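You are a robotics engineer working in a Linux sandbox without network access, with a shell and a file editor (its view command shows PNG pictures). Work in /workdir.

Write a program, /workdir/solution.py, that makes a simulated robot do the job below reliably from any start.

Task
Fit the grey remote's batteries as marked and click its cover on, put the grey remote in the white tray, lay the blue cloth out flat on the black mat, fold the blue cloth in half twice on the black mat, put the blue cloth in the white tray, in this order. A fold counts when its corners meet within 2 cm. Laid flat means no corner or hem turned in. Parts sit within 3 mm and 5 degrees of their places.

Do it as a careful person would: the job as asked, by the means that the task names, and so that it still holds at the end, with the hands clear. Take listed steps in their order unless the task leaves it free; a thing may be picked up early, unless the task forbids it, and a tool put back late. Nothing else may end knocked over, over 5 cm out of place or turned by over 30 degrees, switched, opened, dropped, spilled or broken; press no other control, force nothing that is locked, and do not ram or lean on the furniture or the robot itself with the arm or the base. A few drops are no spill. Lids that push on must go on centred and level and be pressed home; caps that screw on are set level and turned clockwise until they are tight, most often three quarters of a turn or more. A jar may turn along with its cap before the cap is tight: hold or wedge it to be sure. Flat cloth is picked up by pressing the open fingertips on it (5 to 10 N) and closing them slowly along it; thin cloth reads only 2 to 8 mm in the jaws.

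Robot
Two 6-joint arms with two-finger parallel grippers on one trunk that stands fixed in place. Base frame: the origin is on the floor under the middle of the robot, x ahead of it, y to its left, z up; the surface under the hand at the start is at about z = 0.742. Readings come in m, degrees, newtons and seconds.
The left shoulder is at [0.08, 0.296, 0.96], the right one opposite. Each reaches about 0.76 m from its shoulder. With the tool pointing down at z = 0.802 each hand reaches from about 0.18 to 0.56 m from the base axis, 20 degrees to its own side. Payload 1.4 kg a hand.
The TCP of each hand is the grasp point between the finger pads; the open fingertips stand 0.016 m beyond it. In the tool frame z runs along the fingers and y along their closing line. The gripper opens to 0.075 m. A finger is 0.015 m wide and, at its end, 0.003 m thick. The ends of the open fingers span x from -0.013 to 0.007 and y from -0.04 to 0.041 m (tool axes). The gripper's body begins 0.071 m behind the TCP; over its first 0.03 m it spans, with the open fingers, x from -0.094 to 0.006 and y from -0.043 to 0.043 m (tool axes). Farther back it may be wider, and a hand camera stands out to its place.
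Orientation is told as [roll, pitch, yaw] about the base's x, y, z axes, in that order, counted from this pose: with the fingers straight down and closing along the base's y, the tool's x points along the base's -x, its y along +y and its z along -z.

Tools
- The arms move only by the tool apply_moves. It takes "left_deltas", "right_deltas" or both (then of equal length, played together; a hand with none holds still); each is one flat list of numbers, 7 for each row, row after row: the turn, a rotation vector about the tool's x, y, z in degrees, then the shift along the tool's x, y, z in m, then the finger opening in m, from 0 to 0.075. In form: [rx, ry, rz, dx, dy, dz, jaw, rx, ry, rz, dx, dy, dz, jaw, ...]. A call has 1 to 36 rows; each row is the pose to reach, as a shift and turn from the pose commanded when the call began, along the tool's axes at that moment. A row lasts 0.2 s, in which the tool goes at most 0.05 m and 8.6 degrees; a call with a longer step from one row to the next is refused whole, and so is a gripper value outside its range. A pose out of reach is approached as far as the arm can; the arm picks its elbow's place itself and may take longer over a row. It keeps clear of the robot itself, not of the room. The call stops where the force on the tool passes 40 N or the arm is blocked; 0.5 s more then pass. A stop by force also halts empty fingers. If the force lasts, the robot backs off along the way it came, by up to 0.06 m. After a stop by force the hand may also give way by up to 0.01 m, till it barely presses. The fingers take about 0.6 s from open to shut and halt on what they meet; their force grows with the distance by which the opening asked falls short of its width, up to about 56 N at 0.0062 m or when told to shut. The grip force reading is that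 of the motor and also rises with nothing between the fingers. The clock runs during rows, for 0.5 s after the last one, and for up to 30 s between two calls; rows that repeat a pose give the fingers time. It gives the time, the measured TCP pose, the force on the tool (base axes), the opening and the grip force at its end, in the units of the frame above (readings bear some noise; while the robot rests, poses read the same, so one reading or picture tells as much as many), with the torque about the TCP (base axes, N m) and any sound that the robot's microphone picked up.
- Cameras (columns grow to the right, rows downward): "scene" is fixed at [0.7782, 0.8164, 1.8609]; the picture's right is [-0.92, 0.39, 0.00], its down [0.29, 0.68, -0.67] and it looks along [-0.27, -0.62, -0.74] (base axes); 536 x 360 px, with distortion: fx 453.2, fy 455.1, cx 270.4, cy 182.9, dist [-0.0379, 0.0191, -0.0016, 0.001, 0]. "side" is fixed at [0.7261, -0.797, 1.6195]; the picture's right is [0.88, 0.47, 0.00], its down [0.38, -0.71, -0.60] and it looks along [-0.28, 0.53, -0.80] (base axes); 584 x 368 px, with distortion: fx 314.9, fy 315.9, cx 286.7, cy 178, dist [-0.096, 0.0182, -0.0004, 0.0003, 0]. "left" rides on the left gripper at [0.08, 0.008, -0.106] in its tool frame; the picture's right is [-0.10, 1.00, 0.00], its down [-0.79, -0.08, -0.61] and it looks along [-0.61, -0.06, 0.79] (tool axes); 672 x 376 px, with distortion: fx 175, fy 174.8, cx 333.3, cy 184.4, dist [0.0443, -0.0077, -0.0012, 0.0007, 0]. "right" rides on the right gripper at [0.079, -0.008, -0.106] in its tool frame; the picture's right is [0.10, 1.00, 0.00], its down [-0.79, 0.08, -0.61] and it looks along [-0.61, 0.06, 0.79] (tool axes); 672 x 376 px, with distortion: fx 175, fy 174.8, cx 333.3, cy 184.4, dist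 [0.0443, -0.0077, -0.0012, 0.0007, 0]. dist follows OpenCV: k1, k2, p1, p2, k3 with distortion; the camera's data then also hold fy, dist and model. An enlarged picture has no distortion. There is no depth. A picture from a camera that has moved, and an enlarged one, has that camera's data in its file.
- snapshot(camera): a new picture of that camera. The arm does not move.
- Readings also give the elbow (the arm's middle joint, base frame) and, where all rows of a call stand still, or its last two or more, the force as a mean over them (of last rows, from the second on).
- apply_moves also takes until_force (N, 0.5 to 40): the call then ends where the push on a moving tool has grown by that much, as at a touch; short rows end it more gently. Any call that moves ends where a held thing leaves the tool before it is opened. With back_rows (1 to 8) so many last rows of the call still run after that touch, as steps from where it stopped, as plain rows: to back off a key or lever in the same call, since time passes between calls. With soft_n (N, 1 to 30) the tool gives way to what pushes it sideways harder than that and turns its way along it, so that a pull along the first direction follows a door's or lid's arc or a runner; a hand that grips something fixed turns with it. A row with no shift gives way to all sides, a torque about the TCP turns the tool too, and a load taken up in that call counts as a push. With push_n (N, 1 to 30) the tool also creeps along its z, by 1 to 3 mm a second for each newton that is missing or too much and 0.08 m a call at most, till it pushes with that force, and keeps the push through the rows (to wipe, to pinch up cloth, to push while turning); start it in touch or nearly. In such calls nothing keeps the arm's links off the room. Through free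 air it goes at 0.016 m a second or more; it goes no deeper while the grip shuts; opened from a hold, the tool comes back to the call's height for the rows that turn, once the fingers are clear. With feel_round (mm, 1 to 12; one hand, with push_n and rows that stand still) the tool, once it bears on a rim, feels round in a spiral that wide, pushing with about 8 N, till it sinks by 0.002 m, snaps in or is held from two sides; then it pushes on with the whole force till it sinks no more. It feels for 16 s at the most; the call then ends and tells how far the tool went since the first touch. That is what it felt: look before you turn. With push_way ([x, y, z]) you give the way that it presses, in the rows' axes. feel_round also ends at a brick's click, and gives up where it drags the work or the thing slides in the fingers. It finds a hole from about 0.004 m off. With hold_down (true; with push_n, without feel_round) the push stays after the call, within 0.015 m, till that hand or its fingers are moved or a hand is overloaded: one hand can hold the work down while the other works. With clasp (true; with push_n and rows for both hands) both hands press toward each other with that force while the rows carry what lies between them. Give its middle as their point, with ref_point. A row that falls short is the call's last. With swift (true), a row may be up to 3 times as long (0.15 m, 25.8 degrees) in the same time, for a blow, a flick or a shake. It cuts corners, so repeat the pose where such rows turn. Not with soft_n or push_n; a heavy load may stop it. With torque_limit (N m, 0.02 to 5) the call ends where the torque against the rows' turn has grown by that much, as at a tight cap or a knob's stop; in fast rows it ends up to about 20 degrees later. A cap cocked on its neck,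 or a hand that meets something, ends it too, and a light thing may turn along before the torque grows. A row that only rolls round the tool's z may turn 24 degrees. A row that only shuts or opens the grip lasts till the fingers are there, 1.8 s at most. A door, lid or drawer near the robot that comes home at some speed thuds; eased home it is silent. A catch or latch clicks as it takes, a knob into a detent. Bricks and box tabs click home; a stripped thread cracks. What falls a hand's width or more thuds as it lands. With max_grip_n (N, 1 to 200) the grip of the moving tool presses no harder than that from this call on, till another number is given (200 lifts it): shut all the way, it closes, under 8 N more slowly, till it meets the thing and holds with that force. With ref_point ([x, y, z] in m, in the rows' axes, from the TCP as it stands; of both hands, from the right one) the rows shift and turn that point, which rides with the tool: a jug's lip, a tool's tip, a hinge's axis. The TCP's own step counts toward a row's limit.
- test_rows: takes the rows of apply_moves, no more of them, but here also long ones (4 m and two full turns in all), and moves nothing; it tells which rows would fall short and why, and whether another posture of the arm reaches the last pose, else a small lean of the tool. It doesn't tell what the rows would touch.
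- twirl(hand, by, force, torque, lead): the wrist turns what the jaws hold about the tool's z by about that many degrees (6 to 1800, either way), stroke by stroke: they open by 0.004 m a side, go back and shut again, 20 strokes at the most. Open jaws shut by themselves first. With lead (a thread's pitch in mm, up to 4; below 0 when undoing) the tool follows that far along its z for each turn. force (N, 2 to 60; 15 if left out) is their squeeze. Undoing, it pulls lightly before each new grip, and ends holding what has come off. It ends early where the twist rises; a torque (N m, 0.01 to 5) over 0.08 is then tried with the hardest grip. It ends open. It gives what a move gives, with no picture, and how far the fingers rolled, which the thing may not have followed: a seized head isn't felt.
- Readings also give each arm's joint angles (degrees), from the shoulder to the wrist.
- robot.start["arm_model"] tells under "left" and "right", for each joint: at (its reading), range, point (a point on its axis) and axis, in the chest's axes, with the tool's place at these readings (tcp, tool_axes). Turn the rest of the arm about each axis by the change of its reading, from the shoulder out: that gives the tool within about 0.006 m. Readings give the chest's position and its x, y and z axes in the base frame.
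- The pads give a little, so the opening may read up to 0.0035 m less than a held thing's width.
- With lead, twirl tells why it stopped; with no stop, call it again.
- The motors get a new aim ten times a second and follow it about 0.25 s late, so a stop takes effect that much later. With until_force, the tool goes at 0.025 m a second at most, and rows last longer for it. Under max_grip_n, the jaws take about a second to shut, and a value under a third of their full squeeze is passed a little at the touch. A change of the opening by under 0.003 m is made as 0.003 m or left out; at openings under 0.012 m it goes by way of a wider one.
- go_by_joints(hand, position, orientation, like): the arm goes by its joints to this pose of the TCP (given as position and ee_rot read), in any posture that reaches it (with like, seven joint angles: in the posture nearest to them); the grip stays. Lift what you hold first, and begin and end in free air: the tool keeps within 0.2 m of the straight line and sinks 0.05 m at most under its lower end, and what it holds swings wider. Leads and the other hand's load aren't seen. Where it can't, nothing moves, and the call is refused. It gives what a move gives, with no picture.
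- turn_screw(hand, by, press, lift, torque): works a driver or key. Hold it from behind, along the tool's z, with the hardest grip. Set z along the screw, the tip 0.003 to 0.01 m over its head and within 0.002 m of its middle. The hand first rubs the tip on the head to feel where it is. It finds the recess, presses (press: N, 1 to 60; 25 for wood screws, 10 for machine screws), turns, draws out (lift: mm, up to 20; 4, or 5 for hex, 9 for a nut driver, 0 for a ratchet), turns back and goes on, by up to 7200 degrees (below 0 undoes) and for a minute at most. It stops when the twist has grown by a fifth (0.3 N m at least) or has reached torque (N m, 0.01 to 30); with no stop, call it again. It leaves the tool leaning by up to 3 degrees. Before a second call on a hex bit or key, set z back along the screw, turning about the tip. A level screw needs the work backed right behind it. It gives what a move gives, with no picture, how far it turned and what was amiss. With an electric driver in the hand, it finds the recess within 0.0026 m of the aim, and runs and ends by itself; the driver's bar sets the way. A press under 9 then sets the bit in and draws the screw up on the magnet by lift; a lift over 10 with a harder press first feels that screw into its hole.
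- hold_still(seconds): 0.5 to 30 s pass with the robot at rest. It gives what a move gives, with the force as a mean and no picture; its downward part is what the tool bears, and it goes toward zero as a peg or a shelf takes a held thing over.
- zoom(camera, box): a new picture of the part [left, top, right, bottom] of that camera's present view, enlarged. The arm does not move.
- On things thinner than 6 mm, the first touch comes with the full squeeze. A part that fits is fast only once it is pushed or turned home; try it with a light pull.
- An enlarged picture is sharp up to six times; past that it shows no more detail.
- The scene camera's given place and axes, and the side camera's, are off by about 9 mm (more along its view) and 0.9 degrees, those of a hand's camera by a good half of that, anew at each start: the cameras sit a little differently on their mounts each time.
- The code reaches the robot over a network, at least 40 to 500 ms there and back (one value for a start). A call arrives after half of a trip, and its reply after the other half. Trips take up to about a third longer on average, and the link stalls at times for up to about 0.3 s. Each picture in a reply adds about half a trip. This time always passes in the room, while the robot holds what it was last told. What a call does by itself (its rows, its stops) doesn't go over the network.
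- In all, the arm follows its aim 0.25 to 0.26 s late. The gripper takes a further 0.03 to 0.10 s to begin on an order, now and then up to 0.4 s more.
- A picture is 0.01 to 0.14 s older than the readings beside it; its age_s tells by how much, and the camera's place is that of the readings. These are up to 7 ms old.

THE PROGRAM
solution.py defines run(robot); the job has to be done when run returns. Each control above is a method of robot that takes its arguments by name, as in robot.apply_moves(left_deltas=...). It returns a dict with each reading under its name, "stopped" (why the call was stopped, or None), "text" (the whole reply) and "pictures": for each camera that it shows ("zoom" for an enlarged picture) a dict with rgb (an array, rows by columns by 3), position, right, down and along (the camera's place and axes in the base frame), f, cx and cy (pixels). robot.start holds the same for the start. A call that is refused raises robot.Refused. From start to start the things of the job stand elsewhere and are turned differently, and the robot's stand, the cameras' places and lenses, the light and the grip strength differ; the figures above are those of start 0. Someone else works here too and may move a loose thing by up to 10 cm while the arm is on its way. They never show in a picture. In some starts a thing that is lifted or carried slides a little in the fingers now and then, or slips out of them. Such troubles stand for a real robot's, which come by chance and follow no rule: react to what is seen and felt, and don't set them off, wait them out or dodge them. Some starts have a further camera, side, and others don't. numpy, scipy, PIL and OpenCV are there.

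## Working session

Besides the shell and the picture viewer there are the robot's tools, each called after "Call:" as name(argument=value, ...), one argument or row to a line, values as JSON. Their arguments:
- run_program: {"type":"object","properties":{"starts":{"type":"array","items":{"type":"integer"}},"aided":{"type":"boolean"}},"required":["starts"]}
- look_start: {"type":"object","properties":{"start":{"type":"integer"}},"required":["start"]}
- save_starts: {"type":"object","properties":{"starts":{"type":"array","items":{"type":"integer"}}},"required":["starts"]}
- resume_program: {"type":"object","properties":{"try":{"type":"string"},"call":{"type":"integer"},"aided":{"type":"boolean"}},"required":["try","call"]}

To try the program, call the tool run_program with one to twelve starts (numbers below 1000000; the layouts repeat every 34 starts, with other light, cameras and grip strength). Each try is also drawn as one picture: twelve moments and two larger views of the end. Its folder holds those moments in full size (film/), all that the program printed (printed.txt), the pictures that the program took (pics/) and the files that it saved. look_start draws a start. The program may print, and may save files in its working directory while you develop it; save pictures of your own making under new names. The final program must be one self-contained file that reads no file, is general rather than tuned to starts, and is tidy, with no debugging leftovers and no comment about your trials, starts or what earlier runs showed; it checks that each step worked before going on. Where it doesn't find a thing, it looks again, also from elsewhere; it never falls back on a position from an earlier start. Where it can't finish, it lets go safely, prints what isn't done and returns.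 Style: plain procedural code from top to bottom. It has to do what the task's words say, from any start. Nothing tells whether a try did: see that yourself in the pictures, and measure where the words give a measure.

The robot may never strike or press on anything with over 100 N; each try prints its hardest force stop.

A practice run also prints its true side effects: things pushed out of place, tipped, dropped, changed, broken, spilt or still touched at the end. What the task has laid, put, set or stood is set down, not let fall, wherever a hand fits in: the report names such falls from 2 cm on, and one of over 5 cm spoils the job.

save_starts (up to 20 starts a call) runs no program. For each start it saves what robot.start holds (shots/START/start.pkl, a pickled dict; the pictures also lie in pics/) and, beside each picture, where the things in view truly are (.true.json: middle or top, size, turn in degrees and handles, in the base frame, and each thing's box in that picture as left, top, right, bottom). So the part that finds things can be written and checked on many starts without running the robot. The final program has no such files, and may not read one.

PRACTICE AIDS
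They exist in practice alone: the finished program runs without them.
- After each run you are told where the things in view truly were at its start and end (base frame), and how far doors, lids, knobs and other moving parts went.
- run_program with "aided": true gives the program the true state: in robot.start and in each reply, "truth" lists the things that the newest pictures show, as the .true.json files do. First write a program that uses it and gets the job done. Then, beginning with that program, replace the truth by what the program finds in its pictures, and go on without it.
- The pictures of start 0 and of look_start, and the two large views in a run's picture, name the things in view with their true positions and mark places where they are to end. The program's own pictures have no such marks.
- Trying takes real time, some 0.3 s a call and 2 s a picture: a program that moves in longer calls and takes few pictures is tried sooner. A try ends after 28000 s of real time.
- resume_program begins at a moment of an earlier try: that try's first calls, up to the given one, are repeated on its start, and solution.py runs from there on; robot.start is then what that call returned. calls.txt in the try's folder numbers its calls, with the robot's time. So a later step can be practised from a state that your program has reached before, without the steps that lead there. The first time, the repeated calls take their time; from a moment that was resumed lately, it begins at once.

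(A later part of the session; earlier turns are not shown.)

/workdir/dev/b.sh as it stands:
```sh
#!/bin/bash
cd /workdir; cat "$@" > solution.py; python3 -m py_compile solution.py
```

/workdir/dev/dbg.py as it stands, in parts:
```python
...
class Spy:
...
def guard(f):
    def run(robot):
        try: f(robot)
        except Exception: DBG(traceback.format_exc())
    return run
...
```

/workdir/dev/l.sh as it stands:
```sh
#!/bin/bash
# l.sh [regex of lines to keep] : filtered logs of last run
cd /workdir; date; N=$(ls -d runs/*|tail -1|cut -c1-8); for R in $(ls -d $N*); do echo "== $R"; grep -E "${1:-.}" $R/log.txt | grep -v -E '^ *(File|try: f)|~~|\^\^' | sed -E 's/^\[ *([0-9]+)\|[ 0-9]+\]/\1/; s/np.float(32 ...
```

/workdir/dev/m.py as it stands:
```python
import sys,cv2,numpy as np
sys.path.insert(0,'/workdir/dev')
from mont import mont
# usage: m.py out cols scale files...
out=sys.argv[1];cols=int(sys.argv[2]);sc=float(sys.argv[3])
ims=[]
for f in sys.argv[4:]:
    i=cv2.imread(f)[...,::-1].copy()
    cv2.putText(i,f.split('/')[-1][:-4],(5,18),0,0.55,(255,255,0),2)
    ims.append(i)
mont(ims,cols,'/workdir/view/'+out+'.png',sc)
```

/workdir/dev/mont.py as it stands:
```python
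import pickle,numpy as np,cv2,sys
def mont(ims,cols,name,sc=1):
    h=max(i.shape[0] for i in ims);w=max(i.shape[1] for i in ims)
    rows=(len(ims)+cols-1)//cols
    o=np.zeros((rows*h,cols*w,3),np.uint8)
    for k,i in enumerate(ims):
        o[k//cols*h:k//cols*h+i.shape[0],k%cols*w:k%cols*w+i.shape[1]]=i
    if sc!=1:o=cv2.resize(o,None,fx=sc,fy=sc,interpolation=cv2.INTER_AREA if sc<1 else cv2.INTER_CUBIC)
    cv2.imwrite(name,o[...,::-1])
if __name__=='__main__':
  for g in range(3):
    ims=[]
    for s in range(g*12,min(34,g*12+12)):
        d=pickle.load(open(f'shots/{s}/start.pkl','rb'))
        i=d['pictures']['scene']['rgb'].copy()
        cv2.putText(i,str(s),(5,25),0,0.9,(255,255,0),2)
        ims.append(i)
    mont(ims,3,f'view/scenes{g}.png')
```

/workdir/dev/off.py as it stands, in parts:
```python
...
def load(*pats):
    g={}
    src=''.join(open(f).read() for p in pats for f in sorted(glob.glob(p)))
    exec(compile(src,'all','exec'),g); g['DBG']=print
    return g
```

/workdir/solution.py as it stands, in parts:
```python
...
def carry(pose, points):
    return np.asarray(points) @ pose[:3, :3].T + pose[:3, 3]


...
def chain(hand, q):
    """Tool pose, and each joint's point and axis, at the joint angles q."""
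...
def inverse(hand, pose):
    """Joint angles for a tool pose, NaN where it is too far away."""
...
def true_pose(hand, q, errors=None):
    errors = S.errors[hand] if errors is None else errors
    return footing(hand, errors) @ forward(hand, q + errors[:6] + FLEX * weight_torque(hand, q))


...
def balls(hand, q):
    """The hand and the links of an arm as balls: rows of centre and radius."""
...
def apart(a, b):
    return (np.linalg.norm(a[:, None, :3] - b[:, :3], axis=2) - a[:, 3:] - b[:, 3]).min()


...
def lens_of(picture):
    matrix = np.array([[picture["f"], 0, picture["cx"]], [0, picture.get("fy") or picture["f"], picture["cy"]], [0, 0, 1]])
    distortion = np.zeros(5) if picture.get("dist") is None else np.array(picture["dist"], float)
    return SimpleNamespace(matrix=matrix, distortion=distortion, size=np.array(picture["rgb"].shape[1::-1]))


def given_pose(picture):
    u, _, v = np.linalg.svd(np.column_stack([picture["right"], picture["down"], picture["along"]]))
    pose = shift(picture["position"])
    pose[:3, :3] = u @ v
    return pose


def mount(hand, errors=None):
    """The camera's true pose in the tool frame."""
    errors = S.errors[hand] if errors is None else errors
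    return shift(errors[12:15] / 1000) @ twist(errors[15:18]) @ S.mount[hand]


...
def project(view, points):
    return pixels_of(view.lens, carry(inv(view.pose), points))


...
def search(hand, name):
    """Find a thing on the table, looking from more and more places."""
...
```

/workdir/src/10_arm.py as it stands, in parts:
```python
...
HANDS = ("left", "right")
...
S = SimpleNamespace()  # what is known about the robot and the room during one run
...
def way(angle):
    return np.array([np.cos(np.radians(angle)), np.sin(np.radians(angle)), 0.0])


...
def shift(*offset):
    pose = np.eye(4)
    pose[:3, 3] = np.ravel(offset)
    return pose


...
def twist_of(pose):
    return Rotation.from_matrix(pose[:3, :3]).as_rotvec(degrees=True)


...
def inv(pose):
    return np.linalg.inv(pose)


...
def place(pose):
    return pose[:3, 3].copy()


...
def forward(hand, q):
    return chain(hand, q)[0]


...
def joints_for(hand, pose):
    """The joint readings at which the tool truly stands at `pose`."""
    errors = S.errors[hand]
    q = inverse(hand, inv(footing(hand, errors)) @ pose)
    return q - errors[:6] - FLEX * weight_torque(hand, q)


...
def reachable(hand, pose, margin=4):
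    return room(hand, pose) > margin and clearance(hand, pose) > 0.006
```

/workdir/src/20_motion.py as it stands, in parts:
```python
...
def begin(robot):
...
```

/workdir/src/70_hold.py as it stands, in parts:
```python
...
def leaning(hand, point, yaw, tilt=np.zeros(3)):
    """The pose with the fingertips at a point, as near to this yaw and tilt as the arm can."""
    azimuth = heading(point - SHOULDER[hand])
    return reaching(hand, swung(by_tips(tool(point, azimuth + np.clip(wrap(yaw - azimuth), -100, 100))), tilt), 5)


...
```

Call:
run_program(
  starts=[0,3,15,18],
  aided=true,
)

```text
start 0: the program ran to its end; ended at 439 s after 268 calls; force stops 0; side effects: none; picture: runs/083_start0/film.png
truly, at the start (base frame, m): grey remote middle [0.394, 0.238, 0.751], turned -89.0 degrees; red battery middle [0.274, 0.236, 0.747], turned -140.0 degrees; red battery middle [0.474, 0.276, 0.747], turned 5.0 degrees; battery cover middle [0.322, 0.209, 0.746], turned -93.0 degrees; white tray top [0.516, -0.465, 0.744], turned -70.0 degrees; blue cloth middle [0.645, 0.296, 0.763], its own corners [[0.549, 0.357, 0.741], [0.558, 0.257, 0.741], [0.701, 0.225, 0.746], [0.655, 0.39, 0.741]], 23% lying open; black mat top [0.486, -0.08, 0.742], turned -90.0 degrees; battery rest middle [0.319, 0.3, 0.745], turned -90.0 degrees
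truly, at the end (base frame, m): grey remote middle [0.394, 0.238, 0.751], turned -89.0 degrees; red battery middle [0.274, 0.236, 0.747], turned -140.0 degrees; red battery middle [0.474, 0.276, 0.747], turned 5.0 degrees; battery cover middle [0.322, 0.209, 0.746], turned -93.0 degrees; white tray top [0.516, -0.465, 0.744], turned -70.0 degrees; blue cloth middle [0.488, -0.035, 0.749], its own corners [[0.419, 0.119, 0.743], [0.341, -0.118, 0.743], [0.602, -0.204, 0.745], [0.657, 0.072, 0.743]], 77% lying open; black mat top [0.486, -0.08, 0.742], turned -90.0 degrees; battery rest middle [0.319, 0.3, 0.745], turned -90.0 degrees; white tray middle [0.516, -0.465, 0.752], turned -70.0 degrees
the right arm was stopped on its way; trying again
the right hand was stopped on its way; trying again
the right hand was stopped on its way; trying again

start 3: the program ran to its end; ended at 359 s after 249 calls; force stops 0; side effects: none; picture: runs/083_start3/film.png
truly, at the start (base frame, m): grey remote middle [0.436, 0.326, 0.751], turned -77.0 degrees; red battery middle [0.387, 0.179, 0.747], turned -101.0 degrees; red battery middle [0.33, 0.211, 0.747], turned 83.0 degrees; battery cover middle [0.448, 0.161, 0.747], turned 85.0 degrees; white tray top [0.464, -0.469, 0.744], turned -98.0 degrees; blue cloth middle [0.659, 0.265, 0.759], its own corners [[0.579, 0.303, 0.741], [0.588, 0.209, 0.741], [0.729, 0.256, 0.741], [0.651, 0.355, 0.741]], 25% lying open; black mat top [0.486, -0.08, 0.742], turned -90.0 degrees; battery rest middle [0.319, 0.3, 0.745], turned -90.0 degrees
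truly, at the end (base frame, m): grey remote middle [0.436, 0.326, 0.751], turned -77.0 degrees; red battery middle [0.384, 0.179, 0.747], turned -101.0 degrees; red battery middle [0.33, 0.211, 0.747], turned 83.0 degrees; battery cover middle [0.489, -0.232, 0.748], turned 101.0 degrees; white tray top [0.464, -0.469, 0.744], turned -98.0 degrees; blue cloth middle [0.454, -0.072, 0.745], its own corners [[0.317, -0.214, 0.774], [0.295, 0.069, 0.753], [0.606, 0.077, 0.743], [0.608, -0.227, 0.743]], 95% lying open; black mat top [0.486, -0.08, 0.742], turned -90.0 degrees; battery rest middle [0.319, 0.3, 0.745], turned -90.0 degrees; white tray middle [0.464, -0.469, 0.752], turned -98.0 degrees
the right arm was stopped on its way; trying again
the right arm was stopped on its way; trying again
the cloth has moved; trying again

start 15: the program ran to its end; ended at 440 s after 265 calls; force stops 0; side effects: none; picture: runs/083_start15/film.png
truly, at the start (base frame, m): grey remote middle [0.497, 0.149, 0.751], turned -85.0 degrees; red battery middle [0.419, 0.17, 0.747], turned -115.0 degrees; red battery middle [0.479, 0.266, 0.747], turned 20.0 degrees; battery cover middle [0.353, 0.073, 0.746], turned 159.0 degrees; white tray top [0.551, -0.524, 0.744], turned -91.0 degrees; blue cloth middle [0.718, 0.204, 0.761], its own corners [[0.615, 0.269, 0.741], [0.632, 0.158, 0.741], [0.765, 0.151, 0.742], [0.71, 0.304, 0.756]], 26% lying open; black mat top [0.536, -0.18, 0.742], turned -90.0 degrees; battery rest middle [0.366, 0.244, 0.745], turned -102.0 degrees
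truly, at the end (base frame, m): grey remote middle [0.498, 0.152, 0.751], turned -85.0 degrees; red battery middle [0.419, 0.17, 0.747], turned -115.0 degrees; red battery middle [0.479, 0.266, 0.747], turned 20.0 degrees; battery cover middle [0.353, 0.073, 0.746], turned 159.0 degrees; white tray top [0.551, -0.524, 0.744], turned -91.0 degrees; blue cloth middle [0.45, -0.149, 0.756], its own corners [[0.421, -0.168, 0.743], [0.462, 0.039, 0.741], [0.552, -0.073, 0.743], [0.491, -0.346, 0.745]], 49% lying open; black mat top [0.536, -0.18, 0.742], turned -90.0 degrees; battery rest middle [0.366, 0.244, 0.745], turned -102.0 degrees; white tray middle [0.551, -0.524, 0.752], turned -91.0 degrees

start 18: the program ran to its end; ended at 350 s after 228 calls; force stops 0; side effects: none; picture: runs/083_start18/film.png
truly, at the start (base frame, m): grey remote middle [0.308, 0.123, 0.751], turned -86.0 degrees; red battery middle [0.226, 0.297, 0.747], turned -169.0 degrees; red battery middle [0.195, 0.137, 0.747], turned 93.0 degrees; battery cover middle [0.214, 0.052, 0.747], turned 23.0 degrees; white tray top [0.354, -0.569, 0.744], turned -89.0 degrees; blue cloth middle [0.554, 0.18, 0.759], its own corners [[0.432, 0.194, 0.748], [0.468, 0.107, 0.741], [0.625, 0.167, 0.744], [0.522, 0.231, 0.749]], 24% lying open; black mat top [0.386, -0.18, 0.742], turned -90.0 degrees; battery rest middle [0.203, 0.22, 0.745], turned -79.0 degrees
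truly, at the end (base frame, m): grey remote middle [0.308, 0.123, 0.751], turned -86.0 degrees; red battery middle [0.226, 0.297, 0.747], turned -169.0 degrees; red battery middle [0.195, 0.137, 0.747], turned 93.0 degrees; battery cover middle [0.214, 0.052, 0.747], turned 23.0 degrees; white tray top [0.354, -0.569, 0.744], turned -89.0 degrees; blue cloth middle [0.437, 0.012, 0.756], its own corners [[0.401, -0.07, 0.752], [0.397, -0.006, 0.761], [0.437, -0.005, 0.772], [0.487, -0.094, 0.743]], 32% lying open; black mat top [0.386, -0.18, 0.742], turned -90.0 degrees; white tray middle [0.354, -0.569, 0.752], turned -89.0 degrees; battery rest middle [0.203, 0.22, 0.745], turned -79.0 degrees
the cloth is not where it was; trying again
the cloth could not be pinched; trying again
the cloth is not where it was; trying again
the cloth has moved; trying again
the right arm was stopped on its way; trying again
```

```bash
cd /workdir; W=140 dev/l.sh 'pair|draw|MISHAP|rect|span|STATE|Error|Failed|off |>>'
```

```text
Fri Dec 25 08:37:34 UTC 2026
== runs/083_start0
95 STATE cal call 52
95 pair inf None stalls 1
143 pair 2.79 [([0.41, 0.13], -105), ([0.42, -0.03], 25)] stalls 0
161 >> call 92 ['right hand out of reach, approached as far as the arm can: row 9 (row 9: the arm would meet the other arm; short by 0.037 m
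163 MISHAP the right arm was stopped on its way
170 pair 2.66 [([0.42, 0.12], -17), ([0.42, -0.03], 23)] stalls 1
191 >> call 114 ['right hand out of reach, approached as far as the arm can: row 2 (row 2: the arm would meet the other arm; short by 0.004 
193 MISHAP the right hand was stopped on its way
194 >> call 116 ['left hand out of reach, approached as far as the arm can: row 1 (row 1: the arm would meet the other arm; short by 0.024 m
196 >> call 118 ['the left forearm leant on something, up to 10 N', 'stopped in row 4 (right hand): the arm was blocked; the commanded pose 
203 pair 2.88 [([0.41, 0.12], -16), ([0.42, -0.02], 24)] stalls 2
203 draw out left [0.41 0.12 0.74] -0.86
248 pair 2.29 [([0.45, 0.13], -50), ([0.53, -0.1], 130)] stalls 0
274 >> call 163 ['right hand out of reach, approached as far as the arm can: row 2 (row 2: the arm would meet the other arm; short by 0.007 
275 >> call 164 ['right hand out of reach, approached as far as the arm can: row 1 (row 1: the arm would meet the other arm; short by 0.026 
276 >> call 165 ['right hand out of reach, approached as far as the arm can: row 5 (row 5: the arm would meet the other arm; short by 0.006 
278 >> call 166 ['right hand out of reach, approached as far as the arm can: row 1 (row 1: the arm would meet the other arm; short by 0.015 
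279 >> call 167 ['right hand out of reach, approached as far as the arm can: row 1 (row 1: the arm would meet the other arm; short by 0.023 
280 >> call 168 ['right hand out of reach, approached as far as the arm can: row 1 (row 1: the arm would meet the other arm; short by 0.022 
282 >> call 169 ['right hand out of reach, approached as far as the arm can: row 1 (row 1: the arm would meet the other arm; short by 0.023 
286 >> call 172 ['right hand out of reach, approached as far as the arm can: row 1 (row 1: the arm would meet the other arm; short by 0.014 
290 >> call 177 ['right hand out of reach, approached as far as the arm can: row 1 (row 1: the arm would meet the other arm; short by 0.008 
292 MISHAP the right hand was stopped on its way
293 >> call 179 ['left hand out of reach, approached as far as the arm can: row 1 (row 1: the arm would meet the other arm; short by 0.03 m 
295 >> call 181 ['the left forearm leant on something, up to 10 N', 'stopped in row 4 (right hand): the arm was blocked; the commanded pose 
304 pair 1.94 [([0.45, 0.13], -68), ([0.54, -0.1], 112)] stalls 1
326 >> call 203 ['the right forearm leant on something, up to 4 N']
354 span 0.329
373 pair 2.84 [([0.58, -0.09], -65), ([0.34, -0.2], 25)] stalls 0
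418 span 0.226
 raise Failed("the cloth does not come to lie flat")
<run_path>.Failed: the cloth does not come to lie flat
== runs/083_start15
91 STATE cal call 52
91 pair inf None stalls 1
106 >> call 65 ['stopped in row 5 (left hand): the arm was blocked; the commanded pose is now the measured one']
108 >> call 66 ['stopped in row 11 (left hand): the arm was blocked; the commanded pose is now the measured one']
112 >> call 67 ['stopped in row 3 (left hand): the arm was blocked; the commanded pose is now the measured one']
114 >> call 68 ['stopped in row 3 (left hand): the arm was blocked; the commanded pose is now the measured one']
142 pair inf None stalls 1
157 >> call 98 ['stopped in row 5 (left hand): the held thing left the tool; the commanded pose is now the measured one']
187 pair inf None stalls 1
232 pair inf None stalls 1
281 pair 4.01 [([0.39, -0.01], 45), ([0.5, -0.11], 45)] stalls 0
281 draw out right [ 0.5 -0.11 0.74] -0.82
325 pair 2.23 [([0.58, -0], -60), ([0.5, -0.32], 75)] stalls 0
370 span 0.33
394 pair 4.99 [([0.6, 0.06], -47), ([0.5, -0.14], 63)] stalls 1
394 draw out right [ 0.65 -0.33 0.74] -1.34
 raise Failed("the cloth does not come to lie flat")
<run_path>.Failed: the cloth does not come to lie flat
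== runs/083_start18
92 STATE cal call 52
92 pair inf None stalls 1
140 pair inf None stalls 1
190 pair 3.05 [([0.54, -0.01], -89), ([0.34, -0.09], 21)] stalls 0
196 MISHAP the cloth is not where it was
201 pair 2.74 [([0.54, -0.01], -89), ([0.33, -0.09], 21)] stalls 1
226 >> call 134 ['right hand out of reach, approached as far as the arm can: row 4 (row 4: the arm would meet the other arm; short by 0.006 
228 >> call 135 ['right hand out of reach, approached as far as the arm can: row 1 (row 1: the arm would meet the other arm; short by 0.022 
229 >> call 136 ['right hand out of reach, approached as far as the arm can: row 1 (row 1: the arm would meet the other arm; short by 0.015 
230 >> call 137 ['right hand out of reach, approached as far as the arm can: row 1 (row 1: the arm would meet the other arm; short by 0.008 
231 >> call 138 ['right hand out of reach, approached as far as the arm can: row 1 (row 1: the arm would meet the other arm; short by 0.032 
233 >> call 139 ['right hand out of reach, approached as far as the arm can: row 1 (row 1: the arm would meet the other arm; short by 0.033 
234 >> call 140 ['right hand out of reach, approached as far as the arm can: row 1 (row 1: the arm would meet the other arm; short by 0.036 
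239 >> call 143 ['right hand out of reach, approached as far as the arm can: row 1 (row 1: the arm would meet the other arm; short by 0.01 m
245 >> call 149 ['right hand out of reach, approached as far as the arm can: row 4 (row 4: the arm would meet the other arm; short by 0.004 
247 >> call 150 ['right hand out of reach, approached as far as the arm can: row 1 (row 1: the arm would meet the other arm; short by 0.02 m
248 >> call 151 ['right hand out of reach, approached as far as the arm can: row 1 (row 1: the arm would meet the other arm; short by 0.016 
249 >> call 152 ['right hand out of reach, approached as far as the arm can: row 1 (row 1: the arm would meet the other arm; short by 0.008 
250 >> call 153 ['right hand out of reach, approached as far as the arm can: row 1 (row 1: the arm would meet the other arm; short by 0.033 
251 >> call 154 ['right hand out of reach, approached as far as the arm can: row 1 (row 1: the arm would meet the other arm; short by 0.031 
252 >> call 155 ['right hand out of reach, approached as far as the arm can: row 1 (row 1: the arm would meet the other arm; short by 0.035 
256 >> call 158 ['right hand out of reach, approached as far as the arm can: row 1 (row 1: the arm would meet the other arm; short by 0.009 
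263 >> call 164 ['right hand out of reach, approached as far as the arm can: row 5 (row 5: the arm would meet the other arm; short by 0.013 
265 >> call 165 ['right hand out of reach, approached as far as the arm can: row 1 (row 1: the arm would meet the other arm; short by 0.018 
266 >> call 166 ['right hand out of reach, approached as far as the arm can: row 1 (row 1: the arm would meet the other arm; short by 0.016 
267 >> call 167 ['right hand out of reach, approached as far as the arm can: row 1 (row 1: the arm would meet the other arm; short by 0.007 
268 >> call 168 ['right hand out of reach, approached as far as the arm can: row 1 (row 1: the arm would meet the other arm; short by 0.033 
269 >> call 169 ['right hand out of reach, approached as far as the arm can: row 1 (row 1: the arm would meet the other arm; short by 0.033 
270 >> call 170 ['right hand out of reach, approached as far as the arm can: row 1 (row 1: the arm would meet the other arm; short by 0.036 
276 >> call 173 ['right hand out of reach, approached as far as the arm can: row 1 (row 1: the arm would meet the other arm; short by 0.012 
278 MISHAP the cloth could not be pinched
279 >> call 176 ['left hand out of reach, approached as far as the arm can: row 1 (row 1: the arm would meet the other arm; short by 0.015 m
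288 pair 3.06 [([0.54, -0.01], -89), ([0.33, -0.09], 21)] stalls 2
288 draw out left [ 0.54 -0.01 0.74] -0.99
296 MISHAP the cloth is not where it was
303 pair 2.96 [([0.54, -0.01], -89), ([0.33, -0.09], 21)] stalls 0
308 MISHAP the cloth has moved
315 pair 2.88 [([0.47, 0.09], -83), ([0.33, -0.09], 72)] stalls 1
337 >> call 219 ['right hand out of reach, approached as far as the arm can: row 11 (row 11: the arm would meet the other arm; short by 0.02
340 MISHAP the right arm was stopped on its way
 raise Failed("the cloth does not come to lie flat")
<run_path>.Failed: the cloth does not come to lie flat
== runs/083_start3
80 STATE cal call 52
80 pair inf None stalls 1
125 pair 2.96 [([0.42, 0.18], 21), ([0.5, -0.02], 111)] stalls 0
141 >> call 92 ['right hand out of reach, approached as far as the arm can: row 13 (row 13: the arm would meet the other arm; short by 0.012
144 MISHAP the right arm was stopped on its way
145 >> call 94 ['left hand out of reach, approached as far as the arm can: row 1 (row 1: the arm would meet the other arm; short by 0.021 m 
147 >> call 96 ['left hand out of reach, approached as far as the arm can: row 1 (row 1: the arm would meet the other arm; short by 0.017 m 
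155 pair 3.02 [([0.44, 0.18], -95), ([0.49, -0.02], 85)] stalls 1
169 >> call 116 ['right hand out of reach, approached as far as the arm can: row 11 (row 11: the arm would meet the other arm; short by 0.00
172 MISHAP the right arm was stopped on its way
178 pair 2.55 [([0.42, 0.18], -90), ([0.49, -0.02], 65)] stalls 2
178 draw out left [ 0.49 -0.02 0.74] -1.16
217 pair 1.6 [([0.48, 0.15], -70), ([0.57, -0.11], 130)] stalls 0
242 >> call 165 ['right hand out of reach, approached as far as the arm can: row 6 (row 6: the arm would meet the other arm; short by 0.005 
244 >> call 166 ['right hand out of reach, approached as far as the arm can: row 1 (row 1: the arm would meet the other arm; short by 0.043 
245 >> call 167 ['right hand out of reach, approached as far as the arm can: row 1 (row 1: the arm would meet the other arm; short by 0.044 
249 >> call 170 ['right hand out of reach, approached as far as the arm can: row 1 (row 1: the arm would meet the other arm; short by 0.006 
259 span 0.261
277 pair 0.33 [([0.39, 0.06], -74), ([0.47, -0.21], 106)] stalls 0
296 MISHAP the cloth has moved
304 pair 0.48 [([0.39, 0.06], -80), ([0.44, -0.22], 100)] stalls 1
341 span 0.255
351 >> call 239 ['left hand out of reach, approached as far as the arm can: row 1 (row 1: the arm would meet the other arm; short by 0.011 m
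352 >> call 240 ['left hand out of reach, approached as far as the arm can: row 1 (row 1: the arm would meet the other arm; short by 0.033 m
 raise Failed("the cloth does not come to lie flat")
<run_path>.Failed: the cloth does not come to lie flat
```

```bash
cd /workdir; python3 dev/m.py a 8 0.52 $(for s in 0 3 15 18; do ls runs/083_start$s/s0*.png | tail -8; done); for s in 0 3 15 18; do ls runs/083_start$s/s0*.png | wc -l; done; grep -h "would meet" runs/083_start0/log.txt | head -2 | cut -c1-400
```

```text
8
8
11
9
[  161| 197]    >> call 92 ['right hand out of reach, approached as far as the arm can: row 9 (row 9: the arm would meet the other arm; short by 0.037 m and 1.0 degrees)']
[  191| 253]    >> call 114 ['right hand out of reach, approached as far as the arm can: row 2 (row 2: the arm would meet the other arm; short by 0.004 m and 0.0 degrees)']
```

View /workdir/view/a.png

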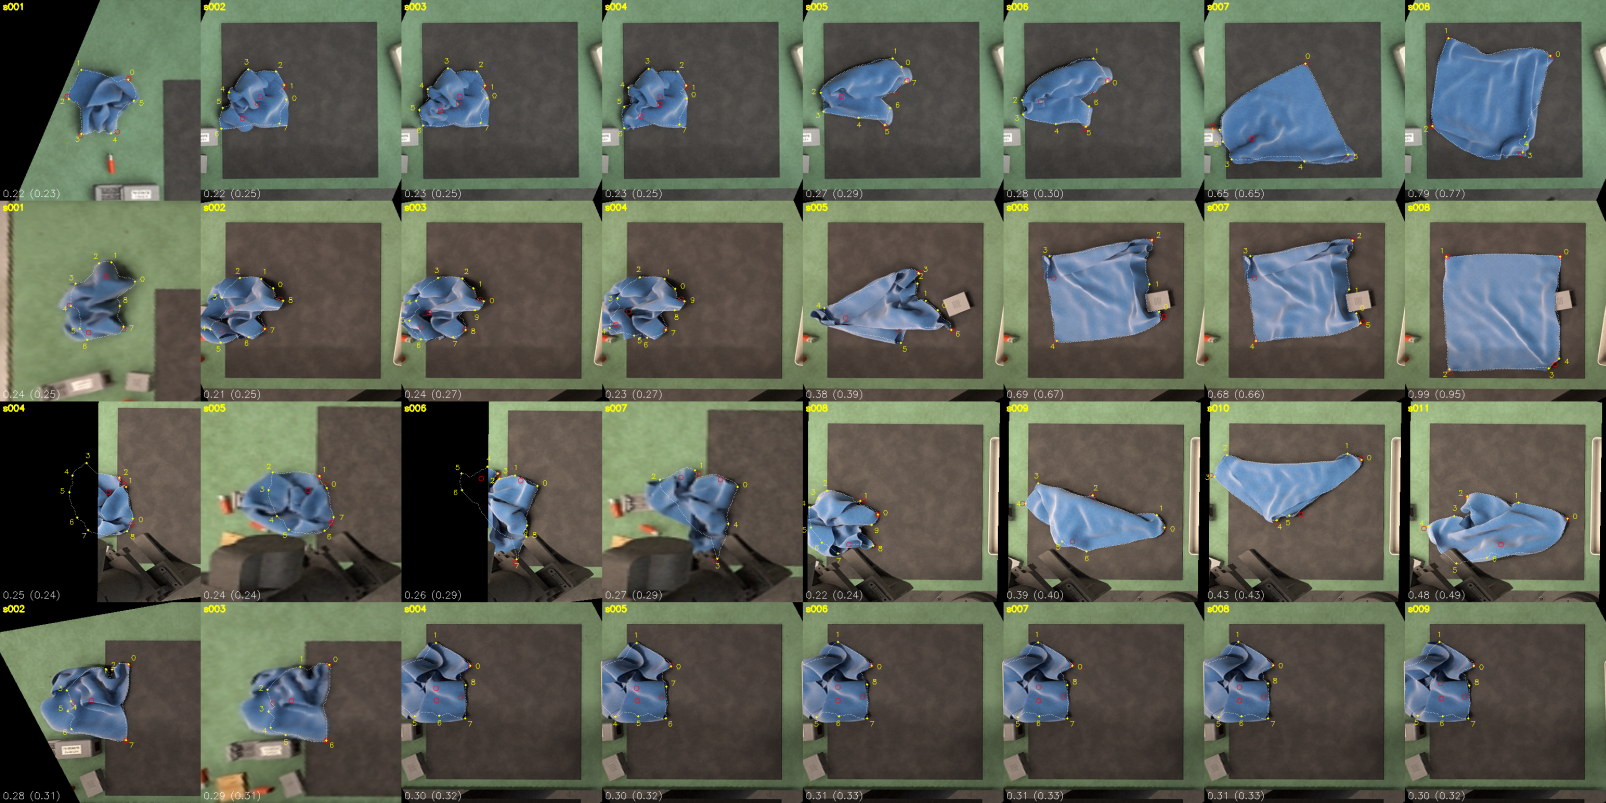

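```bash
cd /workdir
cat > dev/e12.py <<'E'
@guard
def run(robot):
    begin(Spy(robot));S.errors={h:np.zeros(18) for h in HANDS};rng=np.random.default_rng(0);out=[]
    while len(out)<70:
        y=rng.uniform(-.15,.05);x=rng.uniform(.35,.5);f=rng.uniform(-60,60);m=np.array([x,y,.76]);ax=way(f+90)
        ya=f-rng.uniform(-20,110);yb=f+rng.uniform(-20,110)
        A=leaning('left',m+.08*ax,ya,-ax*rng.choice([0,0,35]));up=rng.choice([0,0,.07])*Z
        Bs=[leaning('right',m+up+(.08-d)*ax,yb) for d in np.linspace(.36,.08,34)]
        if not all(reachable('right',b) for b in Bs[::3]) or not reachable('left',A): continue
        rows={}
        for h,ps in(('left',[A]*35),('right',[shift(0,-.1,.08)@Bs[0]]+Bs)):
            back=inv(forward(h,S.command[h]));rows[h+'_deltas']=[float(v) for p in ps for st in[back@forward(h,joints_for(h,p))] for v in(*twist_of(st),*place(st),.04)]
        try: t=robot.test_rows(**rows)['text']
        except robot.Refused as e: t='REF '+str(e)
        out.append((joints_for('left',A),[joints_for('right',b) for b in Bs],t))
    pickle.dump(out,open('guard.pkl','wb'))
E
dev/b.sh src/[1-8]*.py dev/dbg.py dev/e12.py
```

```text
(no output)
```

Call:
run_program(
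  starts=[0],
)

```text
start 0: the program ran to its end; ended at 2 s after 6 calls; force stops 0; side effects: none; picture: runs/084_start0/film.png
truly, at the start (base frame, m): grey remote middle [0.394, 0.238, 0.751], turned -89.0 degrees; red battery middle [0.274, 0.236, 0.747], turned -140.0 degrees; red battery middle [0.474, 0.276, 0.747], turned 5.0 degrees; battery cover middle [0.322, 0.209, 0.746], turned -93.0 degrees; white tray top [0.516, -0.465, 0.744], turned -70.0 degrees; blue cloth middle [0.645, 0.296, 0.763], its own corners [[0.549, 0.357, 0.741], [0.558, 0.257, 0.741], [0.701, 0.225, 0.746], [0.655, 0.39, 0.741]], 23% lying open; black mat top [0.486, -0.08, 0.742], turned -90.0 degrees; battery rest middle [0.319, 0.3, 0.745], turned -90.0 degrees
truly, at the end (base frame, m): grey remote middle [0.394, 0.238, 0.751], turned -89.0 degrees; red battery middle [0.274, 0.236, 0.747], turned -140.0 degrees; red battery middle [0.474, 0.276, 0.747], turned 5.0 degrees; battery cover middle [0.322, 0.209, 0.746], turned -93.0 degrees; white tray top [0.516, -0.465, 0.744], turned -70.0 degrees; blue cloth middle [0.645, 0.296, 0.763], its own corners [[0.549, 0.357, 0.741], [0.558, 0.257, 0.741], [0.701, 0.225, 0.746], [0.655, 0.39, 0.741]], 23% lying open; black mat top [0.486, -0.08, 0.742], turned -90.0 degrees; battery rest middle [0.319, 0.3, 0.745], turned -90.0 degrees
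  r = _umath_linalg.det(a, signature=signature)
```

```bash
cd /workdir; cat runs/084_start0/log.txt | tail -5; python3 -c "
import pickle
o=pickle.load(open('runs/084_start0/guard.pkl','rb'))
for x in o[:4]: print(x[2][:420].replace('\n',' | '));print()"
```

```text
               ~~~~~~^^^^^^^^^^^^^^^^^^^^^^^^
    raise LinAlgError("SVD did not converge")
numpy.linalg.LinAlgError: SVD did not converge
Traceback (most recent call last):
  File "<string>", line 3, in <module>
    o=pickle.load(open('runs/084_start0/guard.pkl','rb'))
                  ~~~~^^^^^^^^^^^^^^^^^^^^^^^^^^^^^^^^^^
FileNotFoundError: [Errno 2] No such file or directory: 'runs/084_start0/guard.pkl'
```

```bash
cd /workdir; sed -i 's/\[shift(0,-.1,.08)@Bs\[0\]\]+Bs/[Bs[0]]+Bs/; s/for b in Bs\[::3\])/for b in Bs)/' dev/e12.py; dev/b.sh src/[1-8]*.py dev/dbg.py dev/e12.py
```

```text
(no output)
```

Call:
run_program(
  starts=[0],
  aided=true,
)

```text
start 0: the program ran to its end; ended at 21 s after 70 calls; force stops 0; side effects: none; picture: runs/085_start0/film.png
truly, at the start (base frame, m): grey remote middle [0.394, 0.238, 0.751], turned -89.0 degrees; red battery middle [0.274, 0.236, 0.747], turned -140.0 degrees; red battery middle [0.474, 0.276, 0.747], turned 5.0 degrees; battery cover middle [0.322, 0.209, 0.746], turned -93.0 degrees; white tray top [0.516, -0.465, 0.744], turned -70.0 degrees; blue cloth middle [0.645, 0.296, 0.763], its own corners [[0.549, 0.357, 0.741], [0.558, 0.257, 0.741], [0.701, 0.225, 0.746], [0.655, 0.39, 0.741]], 23% lying open; black mat top [0.486, -0.08, 0.742], turned -90.0 degrees; battery rest middle [0.319, 0.3, 0.745], turned -90.0 degrees
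truly, at the end (base frame, m): grey remote middle [0.394, 0.238, 0.751], turned -89.0 degrees; red battery middle [0.274, 0.236, 0.747], turned -140.0 degrees; red battery middle [0.474, 0.276, 0.747], turned 5.0 degrees; battery cover middle [0.322, 0.209, 0.746], turned -93.0 degrees; white tray top [0.516, -0.465, 0.744], turned -70.0 degrees; blue cloth middle [0.645, 0.296, 0.763], its own corners [[0.549, 0.357, 0.741], [0.558, 0.257, 0.741], [0.701, 0.225, 0.746], [0.655, 0.39, 0.741]], 23% lying open; black mat top [0.486, -0.08, 0.742], turned -90.0 degrees; battery rest middle [0.319, 0.3, 0.745], turned -90.0 degrees
```

```bash
cd /workdir; cat runs/085_start0/log.txt | tail -5; python3 -c "
import pickle
o=pickle.load(open('runs/085_start0/guard.pkl','rb'))
for x in o[:4]: print(x[2][:520].replace('\n',' | '));print()"
```

```text
right hand would fall short: row 32, 33, 34, 35 (row 32: the arm would meet the other arm; short by 0.007 m and 0.0 degrees; another posture of the arm reaches the last pose)

right hand would fall short: row 23, 24, 25, 26, 27, 28, 29, 30, 31, 32, 33, 34, 35 (row 23: the arm would meet the other arm; short by 0.005 m and 0.0 degrees; another posture of the arm reaches the last pose)

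every row is in reach

right hand would fall short: row 21, 22, 23, 24, 25, 26, 27, 28, 29, 30, 31, 32, 33, 34, 35 (row 21: the arm would meet the other arm; short by 0.011 m and 0.0 degrees; another posture of the arm reaches the last pose)
cat: runs/085_start0/log.txt: No such file or directory
```

```bash
cd /workdir; cat > dev/g.py <<'E'
exec(open('/workdir/solution.py').read())
import re
S.errors={h:np.zeros(18) for h in HANDS}
o=pickle.load(open('runs/085_start0/guard.pkl','rb'));D=[]
for qa,qb,t in o:
    m=re.search(r'row (\d+): the arm would meet the other arm; short by ([\d.]+)',t)
    if m and int(m[1])>2: D.append((qa,qb[int(m[1])-2],float(m[2])))
print(len(D))
def met(f): return np.array([apart(f('left',a),f('right',b))+s*.7 for a,b,s in D])
v=met(lambda h,q:np.vstack(balls(h,q)));print(np.round(np.sort(v)*1000))
def mk(p):
    def f(h,q):
        pose,pts,_=chain(h,q)
        return np.vstack([np.column_stack([carry(pose,p.reshape(-1,4)[:,:3]),p.reshape(-1,4)[:,3]]),balls(h,q)[1][10:]*[1,1,1,0]+[0,0,0,.045]])
    return f
p0=np.array([-.05,0,-.09,.06, .08,0,-.115,.03, -.044,0,-.166,.05, 0,0,-.02,.03])
r=least_squares(lambda p:np.r_[met(mk(p))*1000,(p-p0)*100],p0,loss='soft_l1',f_scale=3);print(np.round(r.x.reshape(-1,4),3));print(np.round(np.sort(met(mk(r.x)))*1000))
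E
OMP_NUM_THREADS=1 python3 dev/g.py
```

```text
59
[-18. -11.  -6.  -6.  -5.  -2.   1.   2.   4.   4.   5.   5.   6.   9.  10.  10.  10.  12.  12.  12.  13.  16.  16.  18.  19.  19.  19.  19.  19.  20.  20.  20.  20.
  22.  23.  23.  25.  25.  26.  26.  27.  27.  27.  28.  28.  28.  28.  29.  32.  32.  33.  34.  35.  37.  38.  47.  58.  59.  66.]
[[-0.039  0.005 -0.15   0.067]
 [ 0.08  -0.    -0.115  0.03 ]
 [-0.052 -0.008 -0.211  0.059]
 [ 0.     0.001 -0.02   0.031]]
[-22. -21. -21. -19. -14. -14. -13. -10. -10.  -9.  -9.  -7.  -7.  -6.  -6.  -6.  -6.  -5.  -4.  -4.  -3.  -2.  -2.  -1.  -1.  -1.  -1.  -0.  -0.   0.   0.   0.   1.
   1.   1.   2.   2.   3.   3.   3.   3.   3.   3.   4.   5.   6.   8.   8.   8.   9.   9.  13.  13.  14.  21.  27.  28.  28.  34.]
```

```bash
cd /workdir; grep -n -B3 -A1 "not where" runs/083_start18/log.txt | cut -c1-160 | head -12; grep -n "zoom" runs/083_start18/calls.txt | awk -F: '{print $2}' | head -30 | tr '\n' ';' | cut -c1-900; ls runs/083_start18/pics | grep zoom.png | tr '\n' ' ' | cut -c1-600
```

```text
14-[  190| 271] SURVEY 4 area 0.30 [(0, 65, 6), (1, 93, 4), (2, 122, 2), (3, 143, 4), (4, 124, 3), (5, 117, 1), (6, 160, 11), (7, 77, 4), (8, 156, 3)]
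15-[  190| 271]   now [[391, -76, 13], [382, -10, 25], [416, -9, 35], [477, -101, 1]] open 0.32 top 56 d [35, 68, 75, 90, 116, 134]
16-[  190| 271] pair 3.05 [([0.54, -0.01], -89), ([0.34, -0.09], 21)] stalls 0
17:[  196| 274] MISHAP the cloth is not where it was
18-[  201| 281] SURVEY 5 area 0.30 [(0, 80, 5), (1, 95, 4), (2, 120, 2), (3, 132, 6), (4, 117, 1), (5, 159, 2), (6, 75, 4), (7, 161, 4)]
--
52-[  288| 437]   now [[392, -76, 10], [382, -10, 24], [418, -9, 36], [478, -100, 1]] open 0.33 top 48 d [38, 68, 76, 90, 114, 134]
53-[  288| 437] pair 3.06 [([0.54, -0.01], -89), ([0.33, -0.09], 21)] stalls 2
54-[  288| 438] draw out left [ 0.54 -0.01  0.74] -0.99
55:[  296| 441] MISHAP the cloth is not where it was
56-[  303| 447] SURVEY 7 area 0.31 [(0, 56, 8), (1, 96, 4), (2, 112, 3), (3, 178, 81), (4, 122, 2), (5, 121, 3), (6, 163, 9), (7, 74, 4), (8, 153, 1)]
38 76.1 s zoom;39 76.5 s zoom;44 84.2 s zoom;45 84.6 s zoom;49 92.7 s zoom;50 93.1 s zoom;77 140.0 s zoom;78 140.4 s zoom;79 140.9 s zoom;80 141.3 s zoom;106 190.3 s zoom;107 190.7 s zoom;108 191.2 s zoom;109 191.6 s zoom;112 195.8 s zoom;116 201.7 s zoom;117 202.1 s zoom;118 202.5 s zoom;119 203.0 s zoom;122 207.5 s zoom;132 225.3 s zoom;147 244.1 s zoom;162 261.7 s zoom;181 288.6 s zoom;182 289.0 s zoom;183 289.5 s zoom;184 289.9 s zoom;188 296.4 s zoom;192 303.3 s zoom;193 303.7 s zoom;
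047_zoom.png 048_zoom.png 055_zoom.png 056_zoom.png 061_zoom.png 062_zoom.png 094_zoom.png 095_zoom.png 096_zoom.png 098_zoom.png 128_zoom.png 129_zoom.png 130_zoom.png 131_zoom.png 134_zoom.png 138_zoom.png 139_zoom.png 140_zoom.png 142_zoom.png 145_zoom.png 156_zoom.png 173_zoom.png 189_zoom.png 210_zoom.png 211_zoom.png 212_zoom.png 213_zoom.png 217_zoom.png 221_zoom.png 222_zoom.png 223_zoom.png 224_zoom.png 227_zoom.png 231_zoom.png 232_zoom.png 233_zoom.png 234_zoom.png 237_zoom.png 254_zoom.png 255_zoom.png 256_zoom.png 257_zoom.png 
```

```bash
cd /workdir; python3 dev/m.py a 4 0.55 runs/083_start18/pics/{128,129,130,131,134,145,156}_zoom.png runs/083_start18/s004.png
```

```text
(no output)
```

View /workdir/view/a.png

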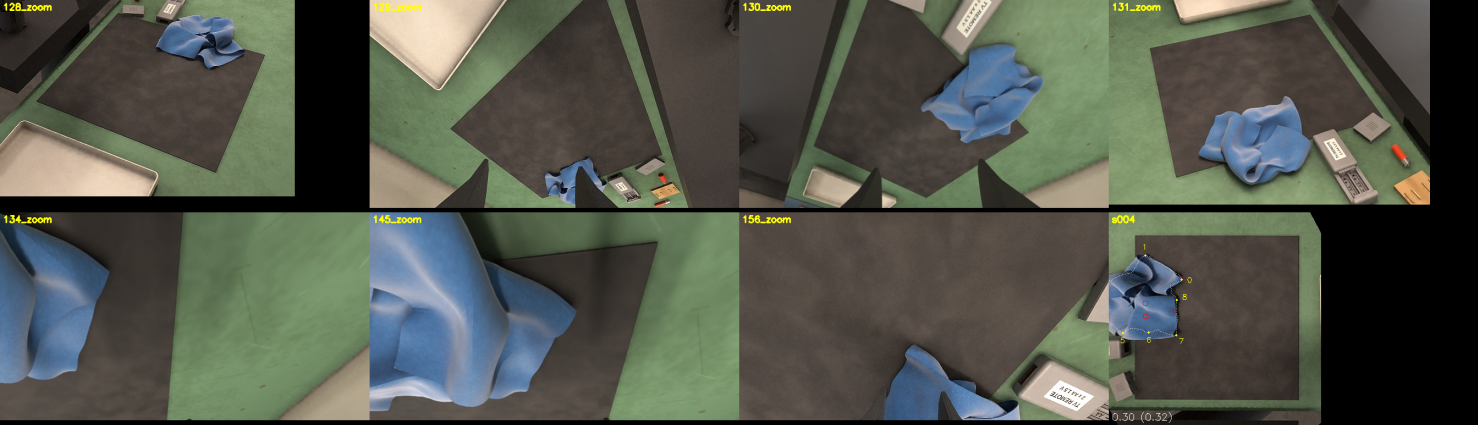

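```bash
cd /workdir; cat > dev/t3.py <<'E'
exec(open('/workdir/solution.py').read())
import json
S.__dict__.update(pickle.load(open('runs/083_start18/cal.pkl','rb')))
print(S.errors,place(S.mat))
for n in (134,145):
    j=json.load(open(f'runs/083_start18/pics/{n}_zoom.json'));j['rgb']=cv2.imread(f'runs/083_start18/pics/{n}_zoom.png')[...,::-1]
    print({k:v for k,v in j.items() if k!='rgb'})
    tp=given_pose(j)@inv(S.mount['left']);q=inverse('left',tp);print(q,place(tp))
    v=SimpleNamespace(pose=true_pose('left',q)@mount('left'),lens=lens_of(j))
    print(project(v,np.array([[.54,-.01,.744],carry(S.mat,[.21,.17,0]),carry(S.mat,[.21,.21,0])])))
E
OMP_NUM_THREADS=1 python3 dev/t3.py; sed -n 109,113p runs/083_start18/calls.txt
```

```text
{'left': array([  0.0735,   0.2034,   0.3988,  -3.4864,  -0.2516,   2.9452, -20.5971,   0.5144,   0.0172,   0.3189,  -0.5912,  -0.4475,  -3.7538,  -0.5954,  -1.4817,  -0.2765,
         0.093 ,  -0.0431]), 'right': array([ 0.0079,  0.0462,  0.0236,  1.953 ,  0.3652,  2.8363, -1.5281, -6.4248, -6.2159,  0.2537, -0.8199,  0.0684,  3.3404, -2.9162, -7.4083, -0.45  , -0.4727,  0.0565])} [ 0.3768 -0.1857  0.742 ]
{'position': [0.5511, 0.1279, 0.8662], 'right': [0.9962, -0.086, 0.0145], 'down': [-0.0414, -0.3197, 0.9466], 'along': [-0.0768, -0.9436, -0.3221], 'f': 427.2, 'cx': 272.0, 'cy': 436.0, 'age_s': 0.051}
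[nan nan nan nan nan nan] [0.5421 0.0026 0.822 ]
[[nan nan]
 [nan nan]
 [nan nan]]
{'position': [0.554, 0.1265, 0.8844], 'right': [0.994, -0.0902, 0.0619], 'down': [-0.0864, -0.2996, 0.9502], 'along': [-0.0671, -0.9498, -0.3055], 'f': 423.3, 'cx': 358.5, 'cy': 432.9, 'age_s': 0.054}
[ 26.4176  71.4838  25.1799  66.2324  59.3989 -59.512 ] [0.5463 0.0003 0.8425]
[[364.3678 180.3216]
 [483.5769 176.7486]
 [513.8712  62.7522]]
109 191.6 s zoom
110 192.3 s snapshot
111 195.5 s apply_moves
112 195.8 s zoom
113 197.4 s apply_moves
```

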